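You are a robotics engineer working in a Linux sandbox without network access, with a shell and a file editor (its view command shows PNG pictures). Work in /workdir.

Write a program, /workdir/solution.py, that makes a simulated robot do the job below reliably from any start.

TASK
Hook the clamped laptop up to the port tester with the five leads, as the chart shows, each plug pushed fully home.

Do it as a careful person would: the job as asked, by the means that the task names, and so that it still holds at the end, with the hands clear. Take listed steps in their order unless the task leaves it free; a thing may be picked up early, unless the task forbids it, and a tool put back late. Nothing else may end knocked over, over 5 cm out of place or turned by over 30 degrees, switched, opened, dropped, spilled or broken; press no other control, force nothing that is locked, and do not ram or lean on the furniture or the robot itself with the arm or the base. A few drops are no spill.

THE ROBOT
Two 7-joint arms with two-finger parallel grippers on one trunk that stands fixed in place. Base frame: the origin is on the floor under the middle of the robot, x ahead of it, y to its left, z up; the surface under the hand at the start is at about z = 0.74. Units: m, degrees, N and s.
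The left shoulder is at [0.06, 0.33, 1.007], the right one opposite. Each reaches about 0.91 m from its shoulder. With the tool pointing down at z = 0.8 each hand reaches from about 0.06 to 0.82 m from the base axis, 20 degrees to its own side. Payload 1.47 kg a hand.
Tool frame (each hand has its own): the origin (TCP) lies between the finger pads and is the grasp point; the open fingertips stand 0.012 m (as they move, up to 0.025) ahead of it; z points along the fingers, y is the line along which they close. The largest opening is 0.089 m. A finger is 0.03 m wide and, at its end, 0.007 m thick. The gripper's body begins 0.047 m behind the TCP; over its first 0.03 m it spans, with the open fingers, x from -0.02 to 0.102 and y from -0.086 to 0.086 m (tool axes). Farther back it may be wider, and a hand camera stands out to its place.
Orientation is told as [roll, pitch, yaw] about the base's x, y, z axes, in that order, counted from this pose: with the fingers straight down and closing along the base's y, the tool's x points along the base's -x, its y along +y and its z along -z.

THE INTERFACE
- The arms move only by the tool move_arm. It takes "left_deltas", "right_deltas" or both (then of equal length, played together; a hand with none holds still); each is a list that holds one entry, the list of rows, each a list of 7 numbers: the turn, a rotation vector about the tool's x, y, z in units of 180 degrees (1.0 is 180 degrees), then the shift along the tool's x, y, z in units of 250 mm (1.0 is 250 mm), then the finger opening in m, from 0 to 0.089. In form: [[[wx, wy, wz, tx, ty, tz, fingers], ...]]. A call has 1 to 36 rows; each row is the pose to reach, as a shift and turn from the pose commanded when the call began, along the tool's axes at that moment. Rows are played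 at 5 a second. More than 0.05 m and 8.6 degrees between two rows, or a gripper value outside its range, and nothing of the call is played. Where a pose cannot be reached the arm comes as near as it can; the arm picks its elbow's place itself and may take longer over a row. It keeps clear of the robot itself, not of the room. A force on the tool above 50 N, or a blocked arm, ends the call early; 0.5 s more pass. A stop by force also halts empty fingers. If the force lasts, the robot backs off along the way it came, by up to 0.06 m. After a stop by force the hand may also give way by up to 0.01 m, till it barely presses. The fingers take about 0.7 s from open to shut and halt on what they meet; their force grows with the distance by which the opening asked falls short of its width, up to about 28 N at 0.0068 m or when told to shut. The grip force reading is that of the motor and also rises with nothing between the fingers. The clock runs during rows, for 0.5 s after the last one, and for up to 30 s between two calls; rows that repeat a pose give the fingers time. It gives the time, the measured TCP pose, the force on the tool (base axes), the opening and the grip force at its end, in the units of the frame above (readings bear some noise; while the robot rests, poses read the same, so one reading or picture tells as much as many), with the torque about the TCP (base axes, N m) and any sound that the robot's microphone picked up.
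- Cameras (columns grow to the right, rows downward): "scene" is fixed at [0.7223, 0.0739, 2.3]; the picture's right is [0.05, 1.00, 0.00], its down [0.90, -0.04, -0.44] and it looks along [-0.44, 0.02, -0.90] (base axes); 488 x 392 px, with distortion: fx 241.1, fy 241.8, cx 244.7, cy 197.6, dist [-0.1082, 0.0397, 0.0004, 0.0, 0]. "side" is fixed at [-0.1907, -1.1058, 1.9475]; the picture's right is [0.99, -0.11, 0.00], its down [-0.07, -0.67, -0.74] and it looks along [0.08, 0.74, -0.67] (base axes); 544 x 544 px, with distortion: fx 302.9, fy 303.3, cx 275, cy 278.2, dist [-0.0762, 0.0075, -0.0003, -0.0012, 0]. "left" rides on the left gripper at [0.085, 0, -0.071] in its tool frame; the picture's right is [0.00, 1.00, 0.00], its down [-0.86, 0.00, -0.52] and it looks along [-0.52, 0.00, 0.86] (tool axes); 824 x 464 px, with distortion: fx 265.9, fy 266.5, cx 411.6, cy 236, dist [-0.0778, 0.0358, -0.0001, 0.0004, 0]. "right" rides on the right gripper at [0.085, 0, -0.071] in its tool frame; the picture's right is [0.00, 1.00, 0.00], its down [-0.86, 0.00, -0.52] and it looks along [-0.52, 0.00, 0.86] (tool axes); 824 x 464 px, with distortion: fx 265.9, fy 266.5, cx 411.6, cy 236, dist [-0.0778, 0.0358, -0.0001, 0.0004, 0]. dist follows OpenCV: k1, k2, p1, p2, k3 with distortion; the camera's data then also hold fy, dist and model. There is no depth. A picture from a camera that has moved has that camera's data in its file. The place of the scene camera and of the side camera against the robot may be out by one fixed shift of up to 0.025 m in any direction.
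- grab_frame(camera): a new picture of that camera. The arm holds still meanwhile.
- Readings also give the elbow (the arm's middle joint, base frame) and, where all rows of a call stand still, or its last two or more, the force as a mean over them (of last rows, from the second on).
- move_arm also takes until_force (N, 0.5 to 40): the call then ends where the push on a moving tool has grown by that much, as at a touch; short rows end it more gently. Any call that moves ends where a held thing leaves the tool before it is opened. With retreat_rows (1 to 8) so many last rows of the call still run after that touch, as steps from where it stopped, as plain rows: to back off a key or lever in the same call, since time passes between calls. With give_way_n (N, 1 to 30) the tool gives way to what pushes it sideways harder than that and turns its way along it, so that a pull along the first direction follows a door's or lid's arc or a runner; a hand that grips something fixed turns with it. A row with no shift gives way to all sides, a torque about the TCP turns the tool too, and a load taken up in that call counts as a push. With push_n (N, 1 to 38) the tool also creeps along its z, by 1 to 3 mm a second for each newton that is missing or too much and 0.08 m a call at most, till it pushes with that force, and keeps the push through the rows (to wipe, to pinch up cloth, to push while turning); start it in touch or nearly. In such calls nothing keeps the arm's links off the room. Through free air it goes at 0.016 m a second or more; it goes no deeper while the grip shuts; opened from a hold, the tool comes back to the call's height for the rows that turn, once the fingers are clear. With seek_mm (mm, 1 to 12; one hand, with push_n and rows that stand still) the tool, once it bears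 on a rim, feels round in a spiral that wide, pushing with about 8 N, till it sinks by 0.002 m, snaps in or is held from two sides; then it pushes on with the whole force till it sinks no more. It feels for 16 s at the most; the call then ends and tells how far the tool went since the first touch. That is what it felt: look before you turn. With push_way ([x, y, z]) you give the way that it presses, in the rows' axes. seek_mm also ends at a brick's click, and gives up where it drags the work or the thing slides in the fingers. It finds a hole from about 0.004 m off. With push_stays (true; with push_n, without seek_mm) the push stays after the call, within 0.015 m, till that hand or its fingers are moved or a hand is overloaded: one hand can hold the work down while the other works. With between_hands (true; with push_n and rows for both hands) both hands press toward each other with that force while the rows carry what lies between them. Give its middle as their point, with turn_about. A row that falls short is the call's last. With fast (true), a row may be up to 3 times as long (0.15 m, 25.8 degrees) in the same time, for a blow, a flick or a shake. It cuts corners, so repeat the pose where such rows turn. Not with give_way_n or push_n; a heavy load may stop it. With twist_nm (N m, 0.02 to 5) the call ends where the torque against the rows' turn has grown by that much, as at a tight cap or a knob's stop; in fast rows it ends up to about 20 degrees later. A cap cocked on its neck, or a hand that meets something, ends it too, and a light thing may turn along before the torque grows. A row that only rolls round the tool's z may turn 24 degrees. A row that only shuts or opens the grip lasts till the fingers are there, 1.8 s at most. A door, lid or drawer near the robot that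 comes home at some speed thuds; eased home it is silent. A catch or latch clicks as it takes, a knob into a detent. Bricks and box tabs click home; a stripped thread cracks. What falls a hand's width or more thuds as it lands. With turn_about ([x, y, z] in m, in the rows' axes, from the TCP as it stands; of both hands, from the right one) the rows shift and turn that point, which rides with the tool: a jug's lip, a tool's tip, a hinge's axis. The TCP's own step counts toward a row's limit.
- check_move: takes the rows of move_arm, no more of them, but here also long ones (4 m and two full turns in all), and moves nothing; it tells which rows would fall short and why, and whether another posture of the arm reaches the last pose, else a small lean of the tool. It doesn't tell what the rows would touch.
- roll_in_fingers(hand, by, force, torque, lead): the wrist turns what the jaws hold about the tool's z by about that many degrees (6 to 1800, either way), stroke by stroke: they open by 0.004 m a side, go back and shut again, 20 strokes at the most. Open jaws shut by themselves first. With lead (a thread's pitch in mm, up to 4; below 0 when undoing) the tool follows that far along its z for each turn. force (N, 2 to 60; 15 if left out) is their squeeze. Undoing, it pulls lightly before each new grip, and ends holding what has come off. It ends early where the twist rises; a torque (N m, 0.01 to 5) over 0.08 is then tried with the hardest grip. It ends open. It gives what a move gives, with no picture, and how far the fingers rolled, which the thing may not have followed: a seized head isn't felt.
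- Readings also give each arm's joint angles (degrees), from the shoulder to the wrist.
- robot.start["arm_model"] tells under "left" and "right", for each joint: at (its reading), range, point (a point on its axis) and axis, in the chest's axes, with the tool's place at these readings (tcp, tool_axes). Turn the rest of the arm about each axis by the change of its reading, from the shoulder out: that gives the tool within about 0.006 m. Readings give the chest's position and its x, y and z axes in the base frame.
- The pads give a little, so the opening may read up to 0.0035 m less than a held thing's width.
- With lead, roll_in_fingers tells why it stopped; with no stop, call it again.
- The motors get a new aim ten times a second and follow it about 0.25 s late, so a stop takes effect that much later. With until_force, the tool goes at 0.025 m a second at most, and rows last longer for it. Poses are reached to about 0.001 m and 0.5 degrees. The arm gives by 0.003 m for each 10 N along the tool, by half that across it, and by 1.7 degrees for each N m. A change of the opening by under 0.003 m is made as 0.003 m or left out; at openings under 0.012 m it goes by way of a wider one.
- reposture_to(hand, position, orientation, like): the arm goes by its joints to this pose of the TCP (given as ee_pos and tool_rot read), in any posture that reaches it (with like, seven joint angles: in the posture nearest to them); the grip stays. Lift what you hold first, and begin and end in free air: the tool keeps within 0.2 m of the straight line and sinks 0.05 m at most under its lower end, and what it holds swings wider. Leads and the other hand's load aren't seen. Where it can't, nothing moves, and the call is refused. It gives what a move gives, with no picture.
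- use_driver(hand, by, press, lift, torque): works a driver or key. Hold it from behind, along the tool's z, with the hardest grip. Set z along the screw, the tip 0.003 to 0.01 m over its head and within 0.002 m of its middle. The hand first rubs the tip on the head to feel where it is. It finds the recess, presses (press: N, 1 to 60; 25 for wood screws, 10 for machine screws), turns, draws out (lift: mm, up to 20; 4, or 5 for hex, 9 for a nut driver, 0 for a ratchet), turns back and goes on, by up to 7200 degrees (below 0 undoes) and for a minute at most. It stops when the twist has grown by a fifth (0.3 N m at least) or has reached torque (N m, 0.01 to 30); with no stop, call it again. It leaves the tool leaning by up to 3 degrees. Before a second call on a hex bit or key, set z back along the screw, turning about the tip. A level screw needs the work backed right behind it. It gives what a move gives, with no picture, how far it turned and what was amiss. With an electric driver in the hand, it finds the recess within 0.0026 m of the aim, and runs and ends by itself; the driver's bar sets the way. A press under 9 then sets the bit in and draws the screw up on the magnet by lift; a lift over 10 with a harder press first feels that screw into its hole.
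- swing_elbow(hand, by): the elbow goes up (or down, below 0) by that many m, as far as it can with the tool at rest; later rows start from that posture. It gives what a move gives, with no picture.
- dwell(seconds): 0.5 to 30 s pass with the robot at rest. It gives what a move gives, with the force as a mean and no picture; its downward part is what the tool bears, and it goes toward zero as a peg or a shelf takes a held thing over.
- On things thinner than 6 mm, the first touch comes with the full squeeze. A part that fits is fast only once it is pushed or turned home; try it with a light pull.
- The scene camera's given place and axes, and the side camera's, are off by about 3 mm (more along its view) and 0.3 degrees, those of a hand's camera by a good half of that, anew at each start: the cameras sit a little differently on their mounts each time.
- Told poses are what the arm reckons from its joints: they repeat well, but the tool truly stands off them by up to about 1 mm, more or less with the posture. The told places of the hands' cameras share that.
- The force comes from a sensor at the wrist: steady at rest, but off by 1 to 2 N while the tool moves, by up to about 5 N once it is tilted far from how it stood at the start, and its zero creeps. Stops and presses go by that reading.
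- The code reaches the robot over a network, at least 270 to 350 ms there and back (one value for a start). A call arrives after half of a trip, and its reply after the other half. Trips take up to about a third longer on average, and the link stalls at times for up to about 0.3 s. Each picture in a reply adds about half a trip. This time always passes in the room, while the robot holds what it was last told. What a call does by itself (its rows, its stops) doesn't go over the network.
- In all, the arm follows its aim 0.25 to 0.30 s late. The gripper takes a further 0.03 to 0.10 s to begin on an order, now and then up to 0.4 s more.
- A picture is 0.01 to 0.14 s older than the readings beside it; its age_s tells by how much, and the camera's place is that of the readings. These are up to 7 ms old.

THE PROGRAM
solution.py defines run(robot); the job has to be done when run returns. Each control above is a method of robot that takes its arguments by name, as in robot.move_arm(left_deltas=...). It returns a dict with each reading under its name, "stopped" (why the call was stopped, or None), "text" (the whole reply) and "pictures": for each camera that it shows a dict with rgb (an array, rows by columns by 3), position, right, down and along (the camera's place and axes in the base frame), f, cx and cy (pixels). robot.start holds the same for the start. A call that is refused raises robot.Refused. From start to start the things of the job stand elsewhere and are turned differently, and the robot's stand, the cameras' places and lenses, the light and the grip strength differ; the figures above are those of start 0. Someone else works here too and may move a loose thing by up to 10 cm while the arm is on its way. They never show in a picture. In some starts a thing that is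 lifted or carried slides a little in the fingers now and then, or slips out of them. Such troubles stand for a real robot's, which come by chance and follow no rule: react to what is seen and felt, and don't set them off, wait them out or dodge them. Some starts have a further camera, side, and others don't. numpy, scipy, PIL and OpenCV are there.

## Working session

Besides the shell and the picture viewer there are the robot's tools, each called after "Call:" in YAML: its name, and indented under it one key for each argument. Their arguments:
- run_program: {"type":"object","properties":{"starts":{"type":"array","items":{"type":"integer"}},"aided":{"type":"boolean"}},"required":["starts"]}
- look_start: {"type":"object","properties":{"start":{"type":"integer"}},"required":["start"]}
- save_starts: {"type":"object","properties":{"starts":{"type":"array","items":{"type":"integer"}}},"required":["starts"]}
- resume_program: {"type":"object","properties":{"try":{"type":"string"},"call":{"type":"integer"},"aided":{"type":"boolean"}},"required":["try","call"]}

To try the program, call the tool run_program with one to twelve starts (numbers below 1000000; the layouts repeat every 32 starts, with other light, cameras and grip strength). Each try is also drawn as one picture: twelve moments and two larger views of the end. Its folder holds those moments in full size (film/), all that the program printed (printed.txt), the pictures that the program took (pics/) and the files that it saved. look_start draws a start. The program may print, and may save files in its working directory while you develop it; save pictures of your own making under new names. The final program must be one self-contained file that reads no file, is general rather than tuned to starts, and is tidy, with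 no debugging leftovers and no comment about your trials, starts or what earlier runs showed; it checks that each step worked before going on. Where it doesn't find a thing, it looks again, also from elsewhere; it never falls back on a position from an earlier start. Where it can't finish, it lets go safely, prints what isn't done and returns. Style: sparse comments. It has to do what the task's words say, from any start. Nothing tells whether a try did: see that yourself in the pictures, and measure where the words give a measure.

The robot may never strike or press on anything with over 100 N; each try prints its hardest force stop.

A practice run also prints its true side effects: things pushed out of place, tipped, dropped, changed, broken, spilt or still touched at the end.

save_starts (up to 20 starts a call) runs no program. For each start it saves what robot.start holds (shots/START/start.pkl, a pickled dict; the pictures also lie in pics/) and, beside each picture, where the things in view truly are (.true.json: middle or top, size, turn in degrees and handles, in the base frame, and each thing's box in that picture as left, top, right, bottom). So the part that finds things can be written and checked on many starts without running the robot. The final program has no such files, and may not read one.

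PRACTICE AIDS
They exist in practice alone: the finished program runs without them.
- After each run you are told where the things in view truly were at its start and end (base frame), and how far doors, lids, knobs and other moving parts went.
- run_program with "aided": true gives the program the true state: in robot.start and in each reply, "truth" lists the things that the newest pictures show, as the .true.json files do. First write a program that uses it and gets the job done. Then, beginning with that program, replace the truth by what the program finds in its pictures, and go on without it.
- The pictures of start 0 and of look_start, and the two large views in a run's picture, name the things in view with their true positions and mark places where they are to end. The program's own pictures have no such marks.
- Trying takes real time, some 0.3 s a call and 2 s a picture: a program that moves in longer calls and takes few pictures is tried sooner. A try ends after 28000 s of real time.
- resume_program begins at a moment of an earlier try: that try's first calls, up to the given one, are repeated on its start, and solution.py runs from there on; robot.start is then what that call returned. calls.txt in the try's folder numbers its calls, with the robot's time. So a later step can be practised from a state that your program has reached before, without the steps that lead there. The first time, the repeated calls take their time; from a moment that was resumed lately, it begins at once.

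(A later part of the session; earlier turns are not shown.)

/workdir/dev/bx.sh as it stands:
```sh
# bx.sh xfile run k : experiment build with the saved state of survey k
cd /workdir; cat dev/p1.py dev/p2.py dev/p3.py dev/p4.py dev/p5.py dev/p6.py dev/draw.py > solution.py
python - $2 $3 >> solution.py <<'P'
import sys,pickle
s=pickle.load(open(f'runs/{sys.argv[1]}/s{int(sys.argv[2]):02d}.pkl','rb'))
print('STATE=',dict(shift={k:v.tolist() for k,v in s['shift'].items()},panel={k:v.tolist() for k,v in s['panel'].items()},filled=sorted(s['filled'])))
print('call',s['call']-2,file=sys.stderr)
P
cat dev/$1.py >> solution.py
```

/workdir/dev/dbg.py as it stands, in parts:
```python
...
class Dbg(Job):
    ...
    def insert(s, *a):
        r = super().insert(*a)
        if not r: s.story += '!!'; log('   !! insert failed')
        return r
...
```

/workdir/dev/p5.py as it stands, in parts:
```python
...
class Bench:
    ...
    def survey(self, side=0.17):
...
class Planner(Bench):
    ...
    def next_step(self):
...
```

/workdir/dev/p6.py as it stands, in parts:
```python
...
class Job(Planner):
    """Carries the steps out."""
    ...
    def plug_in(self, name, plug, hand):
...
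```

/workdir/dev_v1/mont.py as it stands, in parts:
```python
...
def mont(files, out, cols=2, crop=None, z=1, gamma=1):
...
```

View /workdir/v/a.png

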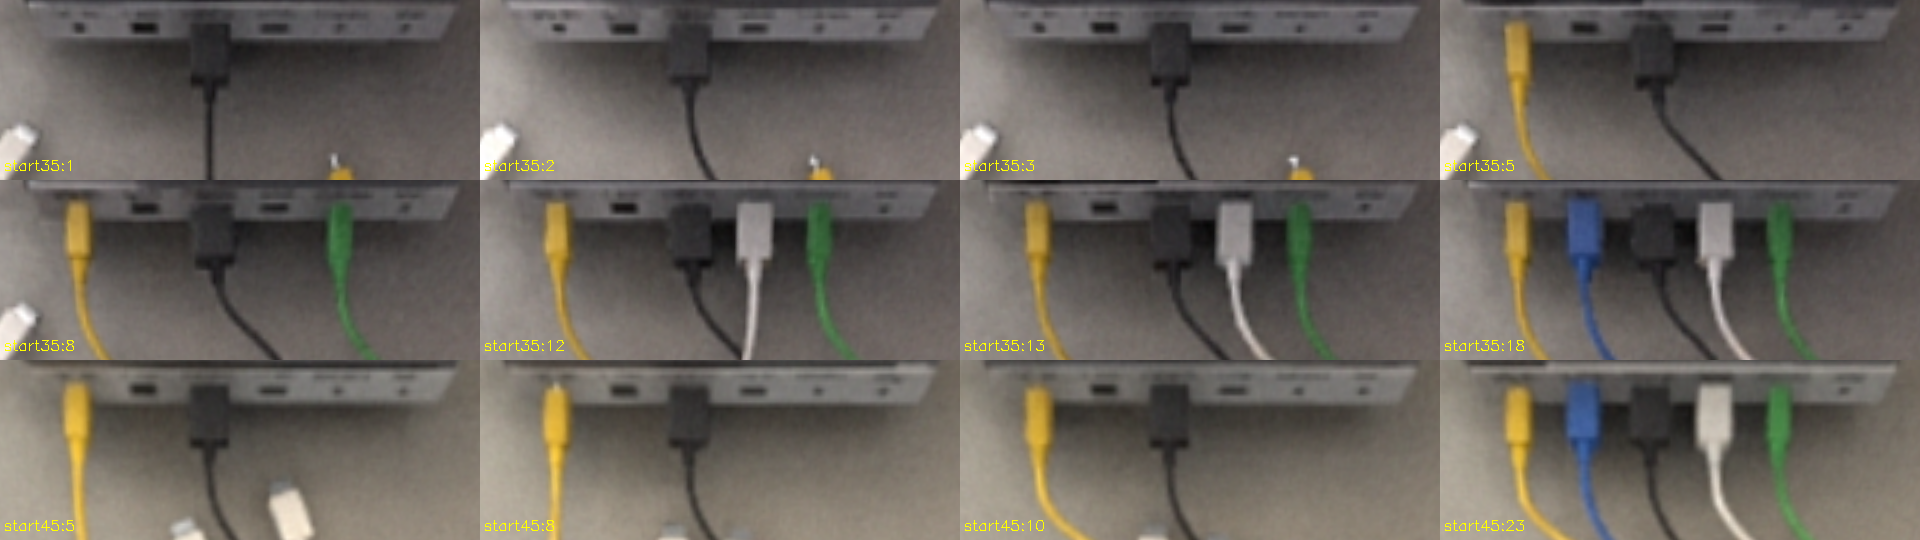

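```bash
cd /workdir && L(){ grep -v "reposture\|fit_\|search_\|mounting" runs/$1/log.txt | sed 's/ t=[0-9]* call [0-9]*//' | cut -c1-100; }; L 028_start4 | sed -n '14,20p;28,64p'; python - <<'E'
import sys; sys.path.insert(0,'dev'); import mont
fs=[f'runs/028_start4/m{k:02d}.png' for k in (13,14,15,22,29,30,35,38,40)]+[f'runs/028_start37/m{k:02d}.png' for k in (4,5,21)]
mont.mont(fs,'v/a.png',3,z=0.68)
E
```

```text
13 drag network c4.4 right (0.10 -0.29 -62)>(0.20 -0.17 -53)
14 drag network c4.1 right (0.21 -0.24 -87)>(0.21 -0.21 -87)
15 drag network c4.1 right (0.22 -0.21 -77)>(0.22 -0.18 -77)
16 drag network c4.1 right (0.23 -0.19 -85)>(0.24 -0.16 -77)
17 drag network c4.1 left (0.24 -0.16 82)>(0.24 -0.13 92)
18 drag network c4.1 left (0.25 -0.18 81)>(0.25 -0.15 89)
19 drag network c4.1 left (0.25 -0.14 70)>(0.25 -0.11 79)
27 drag network c4.5 right (0.08 -0.01 -45)>(0.06 0.01 14)
28 drag network c7.4 right (0.20 0.01 42)>(0.18 0.03 47)
29 relay network c9.0 (0.22 -0.01 -132) ('right', 0, -15) >(0.23 0.00 -35)
30 drag network c4.1 right (0.28 0.01 -72)>(0.29 0.04 -57)
31 drag network c4.1 left (0.29 0.08 42)>(0.30 0.11 102)
32 drag network c4.1 left (0.29 0.13 12)>(0.30 0.16 99)
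   lower rest 0.0026
33 drag network c4.1 left (0.27 0.12 -22)>(0.27 0.15 86)
34 drag network c4.1 left (0.22 0.17 -33)>(0.21 0.20 82)
35 drag network c1.2 left (0.22 0.08 -50)>(0.29 0.14 -41)
36 relay network c3.0 (0.25 0.10 -45) ('left', 0, -15) >(0.23 0.00 -35)
37 drag network c4.1 left (0.29 0.11 63)>(0.30 0.13 117)
38 relay network c3.0 (0.23 0.09 -27) ('left', 0, -15) >(0.23 0.00 -35)
39 drag network c3.3 right (0.19 0.12 -81)>(0.28 0.25 -70)
40 drag network c1.6 left (0.21 0.13 -50)>(0.30 0.24 -52)
  !! survey 41 misses ['network']
41 relay network c3.0 (0.25 0.18 -54) ('right', 0, -15) >(0.23 0.00 35)
  !! survey 42 misses ['network']
42 plug_in network c4.3 (0.23 -0.01 1) right
   !! opening 0.014
   !! pick failed
  !! survey 43 misses ['network']
43 relay network c6.0 (0.24 -0.00 -19) ('right', 0, -15) >(0.23 0.00 -35)
   !! opening 0.014
   !! pick failed
  !! survey 44 misses ['network']
44 plug_in network c6.3 (0.24 -0.01 -22) right
   !! opening 0.014
   !! pick failed
  !! survey 45 misses ['network']
45 drag network c4.7 right (0.29 0.03 -37)>(0.30 0.06 -38)
46 drag network c1.5 left (0.31 0.05 -39)>(0.25 -0.21 -77)
  !! survey 47 misses ['network']
47 relay network c3.0 (0.22 -0.29 -49) ('right', 0, -15) >(0.23 0.00 35)
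   !! opening 0.014
   !! pick failed
  !! survey 48 misses ['network']
```

View /workdir/v/a.png

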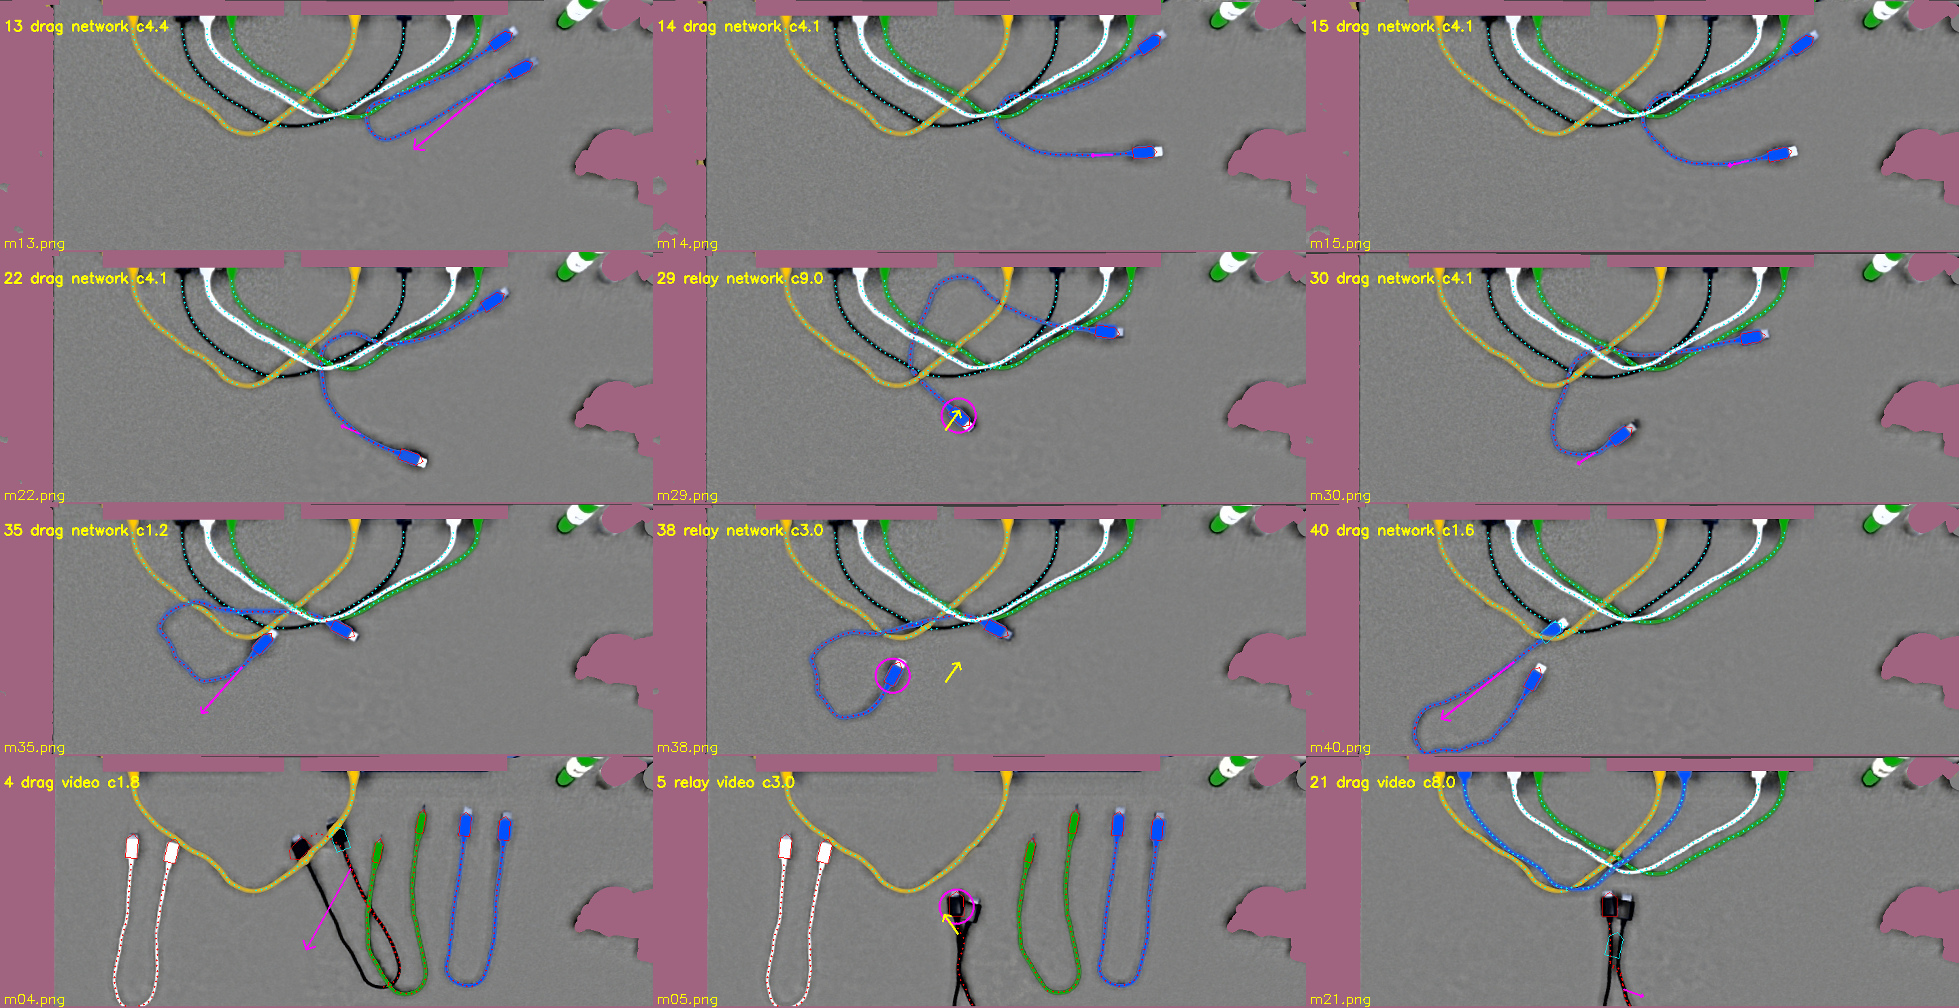

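```bash
cd /workdir && cat > dev/x9.py <<'E'

np.set_printoptions(precision=1,suppress=True,linewidth=200)
def restore(robot,s):
    j=Job(robot); j.shift={k:np.array(v) for k,v in s['shift'].items()}; j.panel={k:np.array(v) for k,v in s['panel'].items()}; j.filled=set(map(tuple,s['filled'])); return j
def run(robot):
    j=restore(robot,STATE); a=j.arms; j.survey(); name,step=j.next_step(); plug,hand=step.details
    pl=a.play; n=[0]
    def play(c,**k):
        pl(c,**k); n[0]+=1
        r=robot.grab_frame(camera=hand); robot.grab_frame(camera='left'); t=[t for t in robot.grab_frame(camera='scene')['truth'] if t['name']=='video plug']
        print(n[0],[x.get('yaw') for x in t],a.reading[hand+'_force'],a.reading[hand+'_opening'])
    a.play=play
    j.plug_in(name,plug,hand)
E
sh dev/bx.sh x9 028_start35 4
```

```text
call 63
```

```bash
cd /workdir && ls dev runs && wc -l dev/p?.py && cat dev/p1.py dev/p2.py
```

```text
dev:
base.py
build.sh
bx.sh
cal.pkl
dbg.py
draw.py
ds.py
ed.py
lay.py
mont.py
ms.py
near.pkl
p1.py
p2.py
p3.py
p4.py
p5.py
p6.py
rp.py
t1.py
t10.py
t11.py
t12.py
t13.py
t14.py
t15.py
t16.py
t17.py
t18.py
t2.py
t3.py
t4.py
t5.py
t6.py
t7.py
t8.py
t9.py
vis.py
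x1.py
x2.py
x3.py
x4.py
x5.py
x6.py
x7.py
x8.py
x9.py

runs:
002_start0
003_start0
004_start0
005_start0
006_start0
007_start0
008_start0
009_start0
010_start0
011_start0
011_start1
011_start10
011_start11
011_start2
011_start3
011_start4
011_start5
011_start6
011_start7
011_start8
011_start9
012_start4
012_start7
012_start8
012_start9
013_start3
013_start4
013_start7
013_start9
014_start0
014_start12
014_start8
015_start3
015_start8
016_start3
017_start0
017_start3
017_start4
017_start8
018_start0
018_start2
018_start4
018_start7
018_start8
018_start9
019_start2
020_start2
020_start39
020_start42
020_start43
020_start44
020_start45
020_start46
020_start47
021_start4
022_start4
023_start4
024_start4
025_start4
026_start4
027_start7
028_start2
028_start33
028_start35
028_start37
028_start38
028_start4
028_start42
028_start43
028_start44
028_start45
028_start46
028_start8
  135 dev/p1.py
   66 dev/p2.py
   32 dev/p3.py
  224 dev/p4.py
  322 dev/p5.py
  199 dev/p6.py
  978 total
from collections import namedtuple

import cv2
import numpy as np
from scipy import ndimage, optimize
from scipy.spatial import distance
from scipy.spatial.transform import Rotation

TABLE = 0.74
PORT_HEIGHT = 0.042
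PORT_PITCH = 0.033
UP = np.array([0.0, 0.0, 1.0])

# Front panels in mm: label, label width, label height, port width, port height (0: round).
PANELS = {
    'laptop': dict(half=103.5, low=-10.5, high=16.5, label_at=11.5, ink=-1, ports=[
        ('DC IN', 22, 5.7, 6.5, 0), ('LAN', 17, 5.7, 13, 9), ('VIDEO', 25, 5.7, 15.2, 5.7),
        ('USB', 16.8, 5.7, 13.2, 5.7), ('PHONES', 26, 4.2, 4.5, 0), ('MIC', 14.5, 5.7, 4.5, 0)]),
    'tester': dict(half=122, low=-14, high=27, label_at=15.8, ink=1, ports=[
        ('12 V', 17.3, 6, 6.5, 0), ('19 V', 17, 6, 6.5, 0), ('LAN', 17.2, 6, 13, 9), ('VIDEO', 25.3, 6, 15.2, 5.7),
        ('USB A', 25.3, 6, 13.2, 5.7), ('USB B', 25.5, 6, 13.2, 5.7), ('LINE IN', 26, 5.4, 4.5, 0)]),
}


def heading(yaw):
    a = np.radians(yaw)
    return np.array([np.cos(a), np.sin(a), 0.0]), np.array([-np.sin(a), np.cos(a), 0.0])


class View:
    """A picture with its camera model."""

    def __init__(self, pic, shift=(0, 0, 0)):
        self.rgb = np.asarray(pic['rgb'], np.float32)
        u, _, vt = np.linalg.svd(np.array([pic['right'], pic['down'], pic['along']], float))
        self.axes = u @ vt
        self.origin = np.array(pic['position'], float) + np.asarray(shift) @ self.axes
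        self.focal = np.array([pic['f'], pic.get('fy', pic['f'])])
        self.centre = np.array([pic['cx'], pic['cy']])
        self.dist = np.array(pic.get('dist', [0] * 5), float)

    def project(self, points):
        q = (np.asarray(points, float) - self.origin) @ self.axes.T
        x, y = (q[..., i] / np.maximum(q[..., 2], 1e-4) for i in (0, 1))
        k1, k2, p1, p2, k3 = self.dist
        r = np.minimum(x * x + y * y, 5.0)
        s = 1 + r * (k1 + r * (k2 + r * k3))
        xy = [x * s + 2 * p1 * x * y + p2 * (r + 2 * x * x), y * s + p1 * (r + 2 * y * y) + 2 * p2 * x * y]
        return np.stack(xy, -1) * self.focal + self.centre

    def sample(self, points, image=None):
        uv = np.clip(self.project(points), -9999, 9999).astype(np.float32)
        image = self.rgb if image is None else image
        return cv2.remap(image, uv[..., 0], uv[..., 1], cv2.INTER_LINEAR, borderMode=cv2.BORDER_REPLICATE)


def panel_layers(name, res):
    """Drawings of a panel's labels, port rims and port holes, and their pixels' places (m)."""
    panel, k = PANELS[name], 10
    half = panel['half'] - 4
    size = (int((panel['high'] - panel['low']) * k), int(2 * half * k))
    layers = np.zeros((3,) + size, np.uint8)
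    for i, (text, tw, th, pw, ph) in enumerate(panel['ports']):
        cx = int((half + (i - (len(panel['ports']) - 1) / 2) * PORT_PITCH * 1000) * k)
        cy = int(panel['high'] * k)
        word = np.zeros((200, 900), np.uint8)
        cv2.putText(word, text, (20, 140), cv2.FONT_HERSHEY_SIMPLEX, 4, 255, 16)
        x, y, w, h = cv2.boundingRect(word)
        word = cv2.resize(word[y:y + h, x:x + w], (int(tw * k), int(th * k)), interpolation=cv2.INTER_AREA)
        y, x = cy - int((panel['label_at'] + th / 2) * k), cx - word.shape[1] // 2
        layers[0, y:y + word.shape[0], x:x + word.shape[1]] = word
        for layer, grow in ((1, 0.7), (2, 0)):
            a, b = int((pw / 2 + grow) * k), int((ph / 2 + grow) * k)
            if ph:
                layers[layer, cy - b:cy + b, cx - a:cx + a] = 255
            else:
                cv2.circle(layers[layer], (cx, cy), a, 255, -1)
    layers[1] -= layers[2]
    h, w = (round(s / k / 1000 / res) for s in size)
    across = (half - (np.arange(w) + 0.5) * size[1] / k / w) / 1000
    up = (panel['high'] - (np.arange(h) + 0.5) * size[0] / k / h) / 1000
    return [cv2.resize(l.astype(np.float32) / 255, (w, h), interpolation=cv2.INTER_AREA) for l in layers], across, up


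def panel_grid(pose, across, up):
    return pose[:3] + across[None, :, None] * heading(pose[3])[1] + up[:, None, None] * UP


def band(image, fine, coarse):
    return cv2.GaussianBlur(image, (0, 0), fine) - cv2.GaussianBlur(image, (0, 0), coarse)


def search_panel(view, name):
    """Match score and rough pose [x, y, z, yaw] of the middle of a panel's row of ports."""
    res = 0.0015
    (words, rims, holes), across, up = panel_layers(name, res)
    drawing = PANELS[name]['ink'] * words + 0.2 * rims - (0.1 if PANELS[name]['ink'] > 0 else 1) * holes
    pattern = band(cv2.GaussianBlur(drawing, (0, 0), 0.8), 1, 5)
    grey = np.sqrt(view.rgb.mean(2))
    wide = np.arange(0.6, -0.6, across[1] - across[0])
    best = (-1, None)
    for yaw in (0, -5, 5, -10, 10):
        for x in np.arange(0.5, 0.92, 0.003):
            pose = np.array([x, 0, TABLE + PORT_HEIGHT, yaw])
            strip = band(view.sample(panel_grid(pose, wide, up), grey), 1, 5)
            scores = cv2.matchTemplate(strip, pattern, cv2.TM_CCOEFF_NORMED)[0]
            i = int(scores.argmax())
            if scores[i] > best[0]:
                pose[:3] += (wide[i] - across[0]) * heading(yaw)[1]
                best = (float(scores[i]), pose)
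    return best


def fit_panel(view, name, pose):
    """Refines a panel's pose from a near view; gives the explained share of the picture and the pose."""
    layers, across, up = panel_layers(name, 0.0005)
    grey = view.rgb.mean(2)
    slot = np.round(across / PORT_PITCH + (len(PANELS[name]['ports']) - 1) / 2)
    scale = np.array([0.001, 0.001, 0.001, 0.3])
    for fine in (6, 3, 1.5):
        basis = [band(cv2.GaussianBlur(l * (slot == i), (0, 0), 1), fine, 4 * fine)[::2, ::2].ravel()
                 for l in layers for i in range(len(PANELS[name]['ports']))]
        q = np.linalg.qr(np.array(basis).T)[0]

        def rest(step):
            seen = band(view.sample(panel_grid(pose + step * scale, across, up), grey), fine, 4 * fine)
            seen = seen[::2, ::2].ravel().astype(float)
            seen /= np.linalg.norm(seen) + 1e-9
            return seen - q @ (q.T @ seen)

        for _ in range(6):
            slope = np.stack([(rest(e) - rest(-e)) / 0.6 for e in 0.3 * np.eye(4)], 1)
            step = -np.linalg.lstsq(slope, rest(np.zeros(4)), rcond=None)[0]
            pose = pose + np.clip(step, -3, 3) * scale
    return 1 - float(np.sum(rest(np.zeros(4)) ** 2)), pose


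HANDS = ('left', 'right')
SIDE = {'left': 1, 'right': -1}
WIDE = 0.089
FINGER = 0.0258
CAMERA = np.array([0.085, 0.0, -0.071])


def attitude(yaw=0.0, pitch=0.0, roll=0.0):
    return Rotation.from_euler('xyz', [roll, pitch, yaw], degrees=True).as_matrix() @ np.diag([-1.0, 1.0, -1.0])


class Arms:
    """Straight moves of one or both hands, told in the base frame."""

    def __init__(self, robot):
        self.robot = robot
        self.reading = robot.start
        self.opening = dict.fromkeys(HANDS, WIDE)
        self.sounds = ''

    def listen(self, reply):
        self.sounds += str(reply.get('heard') or '')
        return reply

    def picture(self, hand):
        return self.listen(self.robot.grab_frame(camera=hand))['pictures'][hand]

    def pose(self, hand):
        return np.array(self.reading[hand + '_ee_pos'], float), attitude(*self.reading[hand + '_tool_rot'][::-1])

    def change(self, hand, place, turn=None):
        here, facing = self.pose(hand)
        spin = np.zeros(3) if turn is None else Rotation.from_matrix(facing.T @ turn).as_rotvec(degrees=True)
        return np.r_[spin / 180, (place - here) @ facing / 0.25]

    def play(self, changes, **options):
        rows = {hand + '_deltas': [[[*map(float, change), self.opening[hand]] for change in path]] for hand, path in changes.items()}
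        self.reading = self.listen(self.robot.move_arm(**rows, **options))

    def move(self, goals, step=0.045, settle=0, **options):
        """Tells whether the hands got there."""
        for _ in range(4):
            changes = {hand: self.change(hand, *goal) for hand, goal in goals.items()}
            count = int(max(max(np.linalg.norm(c[:3]) * 180 / 8, np.linalg.norm(c[3:]) * 0.25 / step) for c in changes.values())) + 1
            parts = np.minimum(np.arange(1, count + settle + 1) / count, 1)[:36]
            self.play({hand: np.outer(parts, change) for hand, change in changes.items()}, **options)
            if parts[-1] == 1 or self.reading['stopped']:
                break
        rest = [self.change(hand, *goal) for hand, goal in goals.items()]
        return all(np.linalg.norm(c[:3]) * 180 < 3 and np.linalg.norm(c[3:]) * 0.25 < 0.004 for c in rest)

    def reposture(self, hand, place, angles, like):
        try:
            self.reading = self.robot.reposture_to(hand=hand, position=[*map(float, place)], orientation=angles, like=like)
        except self.robot.Refused:
            pass

    def shift(self, hand, by, **options):
        return self.move({hand: (self.pose(hand)[0] + by,)}, **options)

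    def grip(self, hand, opening):
        self.opening[hand] = opening
        self.shift(hand, 0)
        return self.reading[hand + '_opening']
```

```bash
cd /workdir && cat dev/p3.py dev/p4.py
```

```text
def finger_edges():
    """Points on the outline of the open fingers, and the way out of it at each (tool frame)."""
    points, ways = [], []
    for side in (1, -1):
        for a, b, way in (((-15, 44.5, -16), (-15, 44.5, 7), (-2, 0, 0)), ((-10, 44.5, 11.8), (10, 44.5, 11.8), (0, 0, 2)),
                          ((15, 51.7, -4), (15, 51.7, 8), (0, 1, 0)), ((15, 47, 11.2), (15, 50.5, 11.2), (0, 0, 1))):
            points += list(np.linspace(a, b, 16) * [1, side, 1])
            ways += [np.multiply(way, [1, side, 1])] * 16
    return np.array(points) / 1000, np.array(ways) / 1000


def mounting_shift(pic):
    """How far a hand camera truly sits from its told place (camera axes), by the open fingers in its picture."""
    view = View(pic)
    tilt = np.array([[0, 1, 0], [-0.856, 0, -0.517], [-0.517, 0, 0.856]])
    points, ways = finger_edges()
    points, ways = view.origin + (points - CAMERA) @ tilt.T @ view.axes, ways @ tilt.T @ view.axes
    grey = np.clip(view.rgb.mean(2), 0, np.median(view.rgb))

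    def contrast(shifts, reach):
        places = points - (shifts @ view.axes)[:, None]
        return (view.sample(places + reach * ways, grey) - view.sample(places - reach * ways, grey)).mean(1)

    shift = np.zeros(3)
    cube = np.mgrid[-5:6, -5:6, -5:6].reshape(3, -1).T
    for step, reach in ((0.0012, 0.9), (0.0003, 0.5), (0.0001, 0.4)):
        tries = shift + step * cube
        scores = contrast(tries, reach)
        shift = tries[scores.argmax()]
    return float(scores.max() / np.median(view.rgb)), shift


# The chart: each lead's two ports, with its plug's measures (m) and its tint against the bench.
Lead = namedtuple('Lead', 'ports width height tip tint')
LEADS = {
    'power': Lead(('DC IN', '19 V'), 0.012, 0.012, 0.010, (1.55, 1.33, 0.52)),
    'network': Lead(('LAN', 'LAN'), 0.016, 0.014, 0.013, (0.53, 0.82, 1.35)),
    'video': Lead(('VIDEO', 'VIDEO'), 0.021, 0.012, 0.009, (0.55, 0.55, 0.55)),
    'data': Lead(('USB', 'USB B'), 0.017, 0.011, 0.009, (1.38, 1.38, 1.38)),
    'sound': Lead(('PHONES', 'LINE IN'), 0.011, 0.011, 0.014, (0.65, 1.13, 0.69)),
}
BODY = 0.028
BOOT = 0.010
CORD_STEP = 0.004
CORD_STEPS = 114

# A plug's place is the middle of its body; its cord is traced from the boot on.
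Plug = namedtuple('Plug', 'place yaw cord shows')


def way(yaw):
    return np.stack([np.cos(np.radians(yaw)), np.sin(np.radians(yaw))], -1)


def bearing(vector):
    return np.degrees(np.arctan2(vector[1], vector[0]))


def wrap(angle):
    return (angle + 180) % 360 - 180


def patch(place, yaw, along, across):
    """A grid of points about a place, told along and across a yaw."""
    return (place + np.multiply.outer(along, way(yaw))[:, None] + np.multiply.outer(across, way(yaw + 90))).reshape(-1, 2)


def disc(diameter):
    return cv2.getStructuringElement(cv2.MORPH_ELLIPSE, (int(diameter) | 1,) * 2)


class Map:
    """The bench from above: for each lead, how much of each cell has its colour."""

    def __init__(self, views, low, high, res, hidden):
        self.low, self.res, self.eyes = np.asarray(low, float), res, [v.origin for v in views]
        self.grid = np.stack(np.meshgrid(*(np.arange(a, b, res) for a, b in zip(low, high)), indexing='ij'), -1)
        points = np.dstack([self.grid, np.full(self.grid.shape[:2], TABLE + 0.003)])
        ratio, clutter, total = 0, 0, 1e-30
        for view in views:
            uv = view.project(points)
            fingers = uv[..., 1] > view.centre[1] + 0.13 * view.focal[1]
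            seen = (uv > 1).all(2) & (uv < np.subtract(view.rgb.shape[1::-1], 2)).all(2) & ~fingers
            weight = seen * np.exp(-np.sum((self.grid - view.origin[:2]) ** 2, 2) / 0.008)
            part, strange = self.against_bench(view.sample(points) + 2, seen & ~hidden(self.grid))
            ratio, clutter, total = ratio + weight[..., None] * part, clutter + weight * strange, total + weight
        self.seen = total > 2e-30
        self.clutter = (clutter / total > 0.5) | hidden(self.grid)
        self.logs = np.log(np.where((self.seen & ~self.clutter)[..., None], ratio / total[..., None], 1))
        light = self.logs.mean(2)
        colour = self.logs - light[..., None]
        strength = np.linalg.norm(colour, axis=2) + 1e-6
        self.share = {}
        for name, lead in LEADS.items():
            tint = np.log(lead.tint)
            hue = tint - tint.mean()
            if hue.std() > 0.01:
                along = colour @ hue / np.linalg.norm(hue)
                share = along / np.linalg.norm(hue) * np.clip((along / strength - 0.7) / 0.15, 0, 1)
            else:
                share = (np.exp(light) - 1) / (lead.tint[0] - 1) * np.clip((0.22 - strength) / 0.1, 0, 1)
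            self.share[name] = np.clip(share, 0, 1).astype(np.float32)

    def against_bench(self, top, usable):
        """Each cell's colour as a multiple of the bare bench's there, and where bulky things lie."""
        logs = np.log(cv2.GaussianBlur(top, (0, 0), 0.001 / self.res) / np.median(top[usable], 0))
        strange = ((logs.std(2) > 0.11) | (logs.mean(2) < -0.75)) & usable
        core = cv2.morphologyEx(strange.astype(np.uint8), cv2.MORPH_OPEN, disc(0.034 / self.res))
        thick = cv2.morphologyEx(strange.astype(np.uint8), cv2.MORPH_OPEN, disc(0.009 / self.res))
        strange = cv2.dilate(ndimage.binary_dilation(core, iterations=int(0.03 / self.res), mask=thick > 0).astype(np.uint8),
                             disc(0.006 / self.res)) > 0
        near = ndimage.distance_transform_edt(~usable | strange, return_distances=False, return_indices=True)
        rough = cv2.medianBlur(np.clip(top[tuple(near)], 1, 255).astype(np.uint8), int(0.06 / self.res) | 1)
        marked = (np.abs(cv2.GaussianBlur(top, (0, 0), 0.001 / self.res) / rough - 1).max(2) > 0.15).astype(np.uint8)
        bare = (usable & ~strange & (cv2.dilate(marked, disc(0.005 / self.res)) == 0)).astype(np.float32)[..., None] + 1e-3
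        sigma = 0.006 / self.res
        bench = (cv2.GaussianBlur(np.where(bare > 0.5, top, rough) * bare, (0, 0), sigma) /
                 cv2.GaussianBlur(bare, (0, 0), sigma)[..., None])
        # On a glaring bench, lighter things are clipped: stretch what is left of their lead.
        ratio = top / bench
        return np.where(ratio > 1, 1 + (ratio - 1) * np.clip(0.38 / np.maximum(257 / bench - 1, 0.1), 1, None), ratio), strange

    def at(self, image, places):
        cells = (np.asarray(places) - self.low) / self.res
        return ndimage.map_coordinates(image, np.moveaxis(cells, -1, 0), order=1)

    def tube(self, path, radius):
        cells = np.round((np.asarray(path) - self.low) / self.res).astype(np.int32)[:, ::-1]
        return cv2.polylines(np.zeros(self.seen.shape, np.uint8), [cells.copy()], False, 1, int(2 * radius / self.res)) > 0

    def trace(self, name, start, yaw, steps=CORD_STEPS // 2):
        """Follows a cord from a plug's boot, across the cords that cover it."""
        turns = np.array([-27, -18, -9, 0, 9, 18, 27])
        paths, yaws, sums = np.array([[start]]), np.array([yaw + 180.0]), np.zeros((1, 1))
        for _ in range(steps):
            ahead = yaws[:, None] + turns
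            points = paths[:, -1:] + CORD_STEP * way(ahead)
            totals = sums[:, -1:] + np.minimum(self.at(self.share[name], points), 0.8) - 0.25 - (turns / 45) ** 2
            order = np.argsort(-totals.ravel())
            states = (np.round(points / 0.0015) @ [1e6, 1e3] + np.round(ahead / 18) % 20).ravel()[order]
            i, j = np.unravel_index(order[np.sort(np.unique(states, return_index=True)[1])[:300]], totals.shape)
            paths = np.concatenate([paths[i], points[i, j][:, None]], 1)
            yaws, sums = ahead[i, j], np.c_[sums[i], totals[i, j]]
        lost = np.maximum.accumulate(sums[0]) - sums[0] > 2.5
        return paths[0, :sums[0, :lost.argmax() if lost.any() else None].argmax() + 1]

    def outline(self, name, place, yaw, eye):
        """Points just inside and just outside a plug's outline, as it is seen from the eye."""
        lead = LEADS[name]
        ahead, left = way(yaw), way(yaw + 90)
        rims = []
        for a, b, out in (((-0.4, 0.5), (0.4, 0.5), left), ((-0.4, -0.5), (0.4, -0.5), -left),
                          ((0.5, -0.4), (0.5, 0.4), ahead), ((-0.5, 0.45), (-0.5, 0.32), -ahead), ((-0.5, -0.45), (-0.5, -0.32), -ahead)):
            rim = place + np.linspace(a, b, 8 if a[0] == -0.5 else 16) * [BODY, lead.width] @ np.array([ahead, left])
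            z = lead.height - 0.0005 if (place - eye[:2]) @ out > 0 else 0.0005
            rims.append((eye[:2] + (rim - eye[:2]) * (eye[2] - TABLE - 0.003) / (eye[2] - TABLE - z), out))
        for side in (left, -left):
            rims.append((place - np.linspace(0.018, 0.032, 8)[:, None] * ahead + np.linspace(0.0035, 0.002, 8)[:, None] * side, side))
        return [np.concatenate([rim + reach * out for rim, out in rims]) for reach in (-0.0013, 0.0013)]

    def refine(self, name, place, yaw):
        eye = min(self.eyes, key=lambda e: np.linalg.norm(e[:2] - place))
        share = cv2.GaussianBlur(self.share[name], (0, 0), 0.0007 / self.res)

        def misfit(step):
            inner, outer = self.outline(name, place + step[:2] / 1000, yaw + 3 * step[2], eye)
            return np.mean(self.at(share, outer) - self.at(share, inner))

        best = optimize.minimize(misfit, np.zeros(3), method='Nelder-Mead',
                                 options=dict(initial_simplex=np.r_[-np.ones((1, 3)), 2 * np.eye(3) - 0.5], xatol=0.05))
        return place + best.x[:2] / 1000, wrap(yaw + 3 * best.x[2]), -best.fun

    def stray_cord(self, name, known):
        """The whole run of a lead's cord through its clearest stretch outside the known mask, or None."""
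        cells = np.moveaxis(np.mgrid[-20:21, -20:21], 0, -1) * self.res
        scores, yaws = [], np.arange(0, 180, 10)
        for yaw in yaws:
            along, across = np.abs(cells @ way(yaw)), np.abs(cells @ way(yaw + 90))
            core, sides = (along < 0.018) & (across < 0.0015), (along < 0.018) & (np.abs(across - 0.007) < 0.0015)
            scores.append(cv2.filter2D(self.share[name], -1, core / core.sum() - sides / sides.sum()) * ~known)
        k, i, j = np.unravel_index(np.argmax(scores), np.shape(scores))
        if scores[k][i, j] > 0.35:
            back, forth = (self.trace(name, self.grid[i, j], yaws[k] + turn, CORD_STEPS) for turn in (0, 180))
            return np.r_[back[::-1], forth[1:]]

    def plugs(self, name, shortest=0.03):
        """The plugs of a lead that lie on the bench, the surest first."""
        lead, shrink = LEADS[name], max(1, round(0.0015 / self.res))
        share = cv2.GaussianBlur(self.share[name], (0, 0), 0.4 * shrink)[::shrink, ::shrink]
        reach = int(0.042 / self.res / shrink)
        cells = np.moveaxis(np.mgrid[-reach:reach + 1, -reach:reach + 1], 0, -1) * self.res * shrink
        scores, yaws = [], np.arange(-180, 180, 10)
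        for yaw in yaws:
            along, across = cells @ way(yaw) - 0.001, np.abs(cells @ way(yaw + 90))
            body = (np.abs(along) < BODY / 2) & (across < lead.width / 2)
            stub = (along < -BODY / 2) & (along > -0.036) & (across < 0.002)
            rim = (np.abs(along) < BODY / 2 + 0.008) & (across < lead.width / 2 + 0.009) & (across > lead.width / 2 + 0.003)
            rim |= (along < -0.02) & (along > -0.03) & (across > 0.006) & (across < 0.012)
            nose = (along > BODY / 2 + 0.011) & (along < BODY / 2 + 0.02) & (across < 0.005)
            kernel = 0.75 * body / body.sum() + 0.25 * stub / stub.sum() - 0.8 * rim / rim.sum() - 0.3 * nose / nose.sum()
            scores.append(cv2.filter2D(share, -1, kernel, borderType=cv2.BORDER_CONSTANT))
        best, turn = np.max(scores, 0), np.argmax(scores, 0)
        found = []
        while best.max() > 0.58 and len(found) < 3:
            i, j = np.unravel_index(best.argmax(), best.shape)
            place, yaw, contrast = self.refine(name, self.grid[i * shrink, j * shrink], yaws[turn[i, j]])
            cord = self.trace(name, place - (BODY / 2 + BOOT) * way(yaw), yaw)
            offsets = self.grid[::shrink, ::shrink] - place
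            best[(np.abs(offsets @ way(yaw)) < 0.03) & (np.abs(offsets @ way(yaw + 90)) < lead.width * 0.8)] = 0
            best[i, j] = 0
            if contrast > 0.22 and np.linalg.norm(cord - cord[0], axis=1).max() >= shortest:
                body = patch(place, yaw, np.linspace(-0.012, 0.012, 9), lead.width * np.array([-0.3, 0, 0.3]))
                bare = self.at(self.share[name], body).reshape(9, 3).mean(1).min() > 0.6
                found.append(Plug(place, yaw, cord, bool(bare and contrast > 0.26)))
        return found

    def lies_over(self, name, cord, other, other_cord):
        """At how many crossings one cord lies on the other, less those where it lies under it."""
        runs = [np.linspace(c[:-1], c[1:], 4, endpoint=False, axis=1).reshape(-1, 2) for c in (cord, other_cord)]
        gaps = distance.cdist(*runs).min(1)
        labels, count = ndimage.label(gaps < 0.002)
        total = 0
        for (i,) in ndimage.minimum_position(gaps, labels, range(1, count + 1)):
            seen = [self.at(self.logs[..., k], runs[0][i:i + 1])[0] for k in range(3)]
            total += np.sign(np.linalg.norm(np.log(LEADS[other].tint) - seen) - np.linalg.norm(np.log(LEADS[name].tint) - seen))
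        return total


def fit_plug(view, name, place, yaw):
    """Refines a plug's place and yaw by its edges in a near view; also gives how well they show."""
    lead = LEADS[name]
    tint = np.log(lead.tint)
    hue = tint - tint.mean() * (tint.std() > 0.01)
    tone = np.log(view.rgb + 5) @ (hue / (hue @ hue)).astype(np.float32)
    half, side, top = BODY / 2, lead.width / 2, lead.height - 0.0004
    # The shaded rear face goes with a dark body, and stands out from a white one.
    rear = top if min(lead.tint) > 1 else 0.001
    edges = [((half, -0.8 * side, top), (half, 0.8 * side, top), (1, 0, 0), 12)]
    for s in (1, -1):
        z = top if s * (view.origin[:2] - place) @ way(yaw + 90) < side else 0.001
        edges += [((-0.8 * half, s * side, z), (0.8 * half, s * side, z), (0, s, 0), 12),
                  ((-half, s * 0.9 * side, rear), (-half, s * 0.0045, rear), (-1, 0, 0), 6)]
    rim = np.concatenate([np.linspace(a, b, count) for a, b, _, count in edges])
    out = np.concatenate([[edge[2]] * edge[3] for edge in edges])
    pose = np.r_[place, yaw]
    cube = np.mgrid[-10:11, -8:9, -6:7].reshape(3, -1).T
    for step, reach in ((0.001, 0.0012), (0.0002, 0.0008)):
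        tries = pose + np.c_[step * cube[:, :2] @ [way(yaw), way(yaw + 90)], 2000 * step * cube[:, 2]]
        axes = np.stack([way(tries[:, 2]), way(tries[:, 2] + 90)], 1)
        inner, outer = (view.sample(np.dstack([tries[:, None, :2] + p[:, :2] @ axes, np.tile(TABLE + p[:, 2], (len(tries), 1))]), tone)
                        for p in (rim - reach * out, rim + reach * out))
        scores = np.tanh(2 * (inner - outer)).mean(1)
        pose = tries[scores.argmax()]
    return pose[:2], pose[2], scores.max()
```

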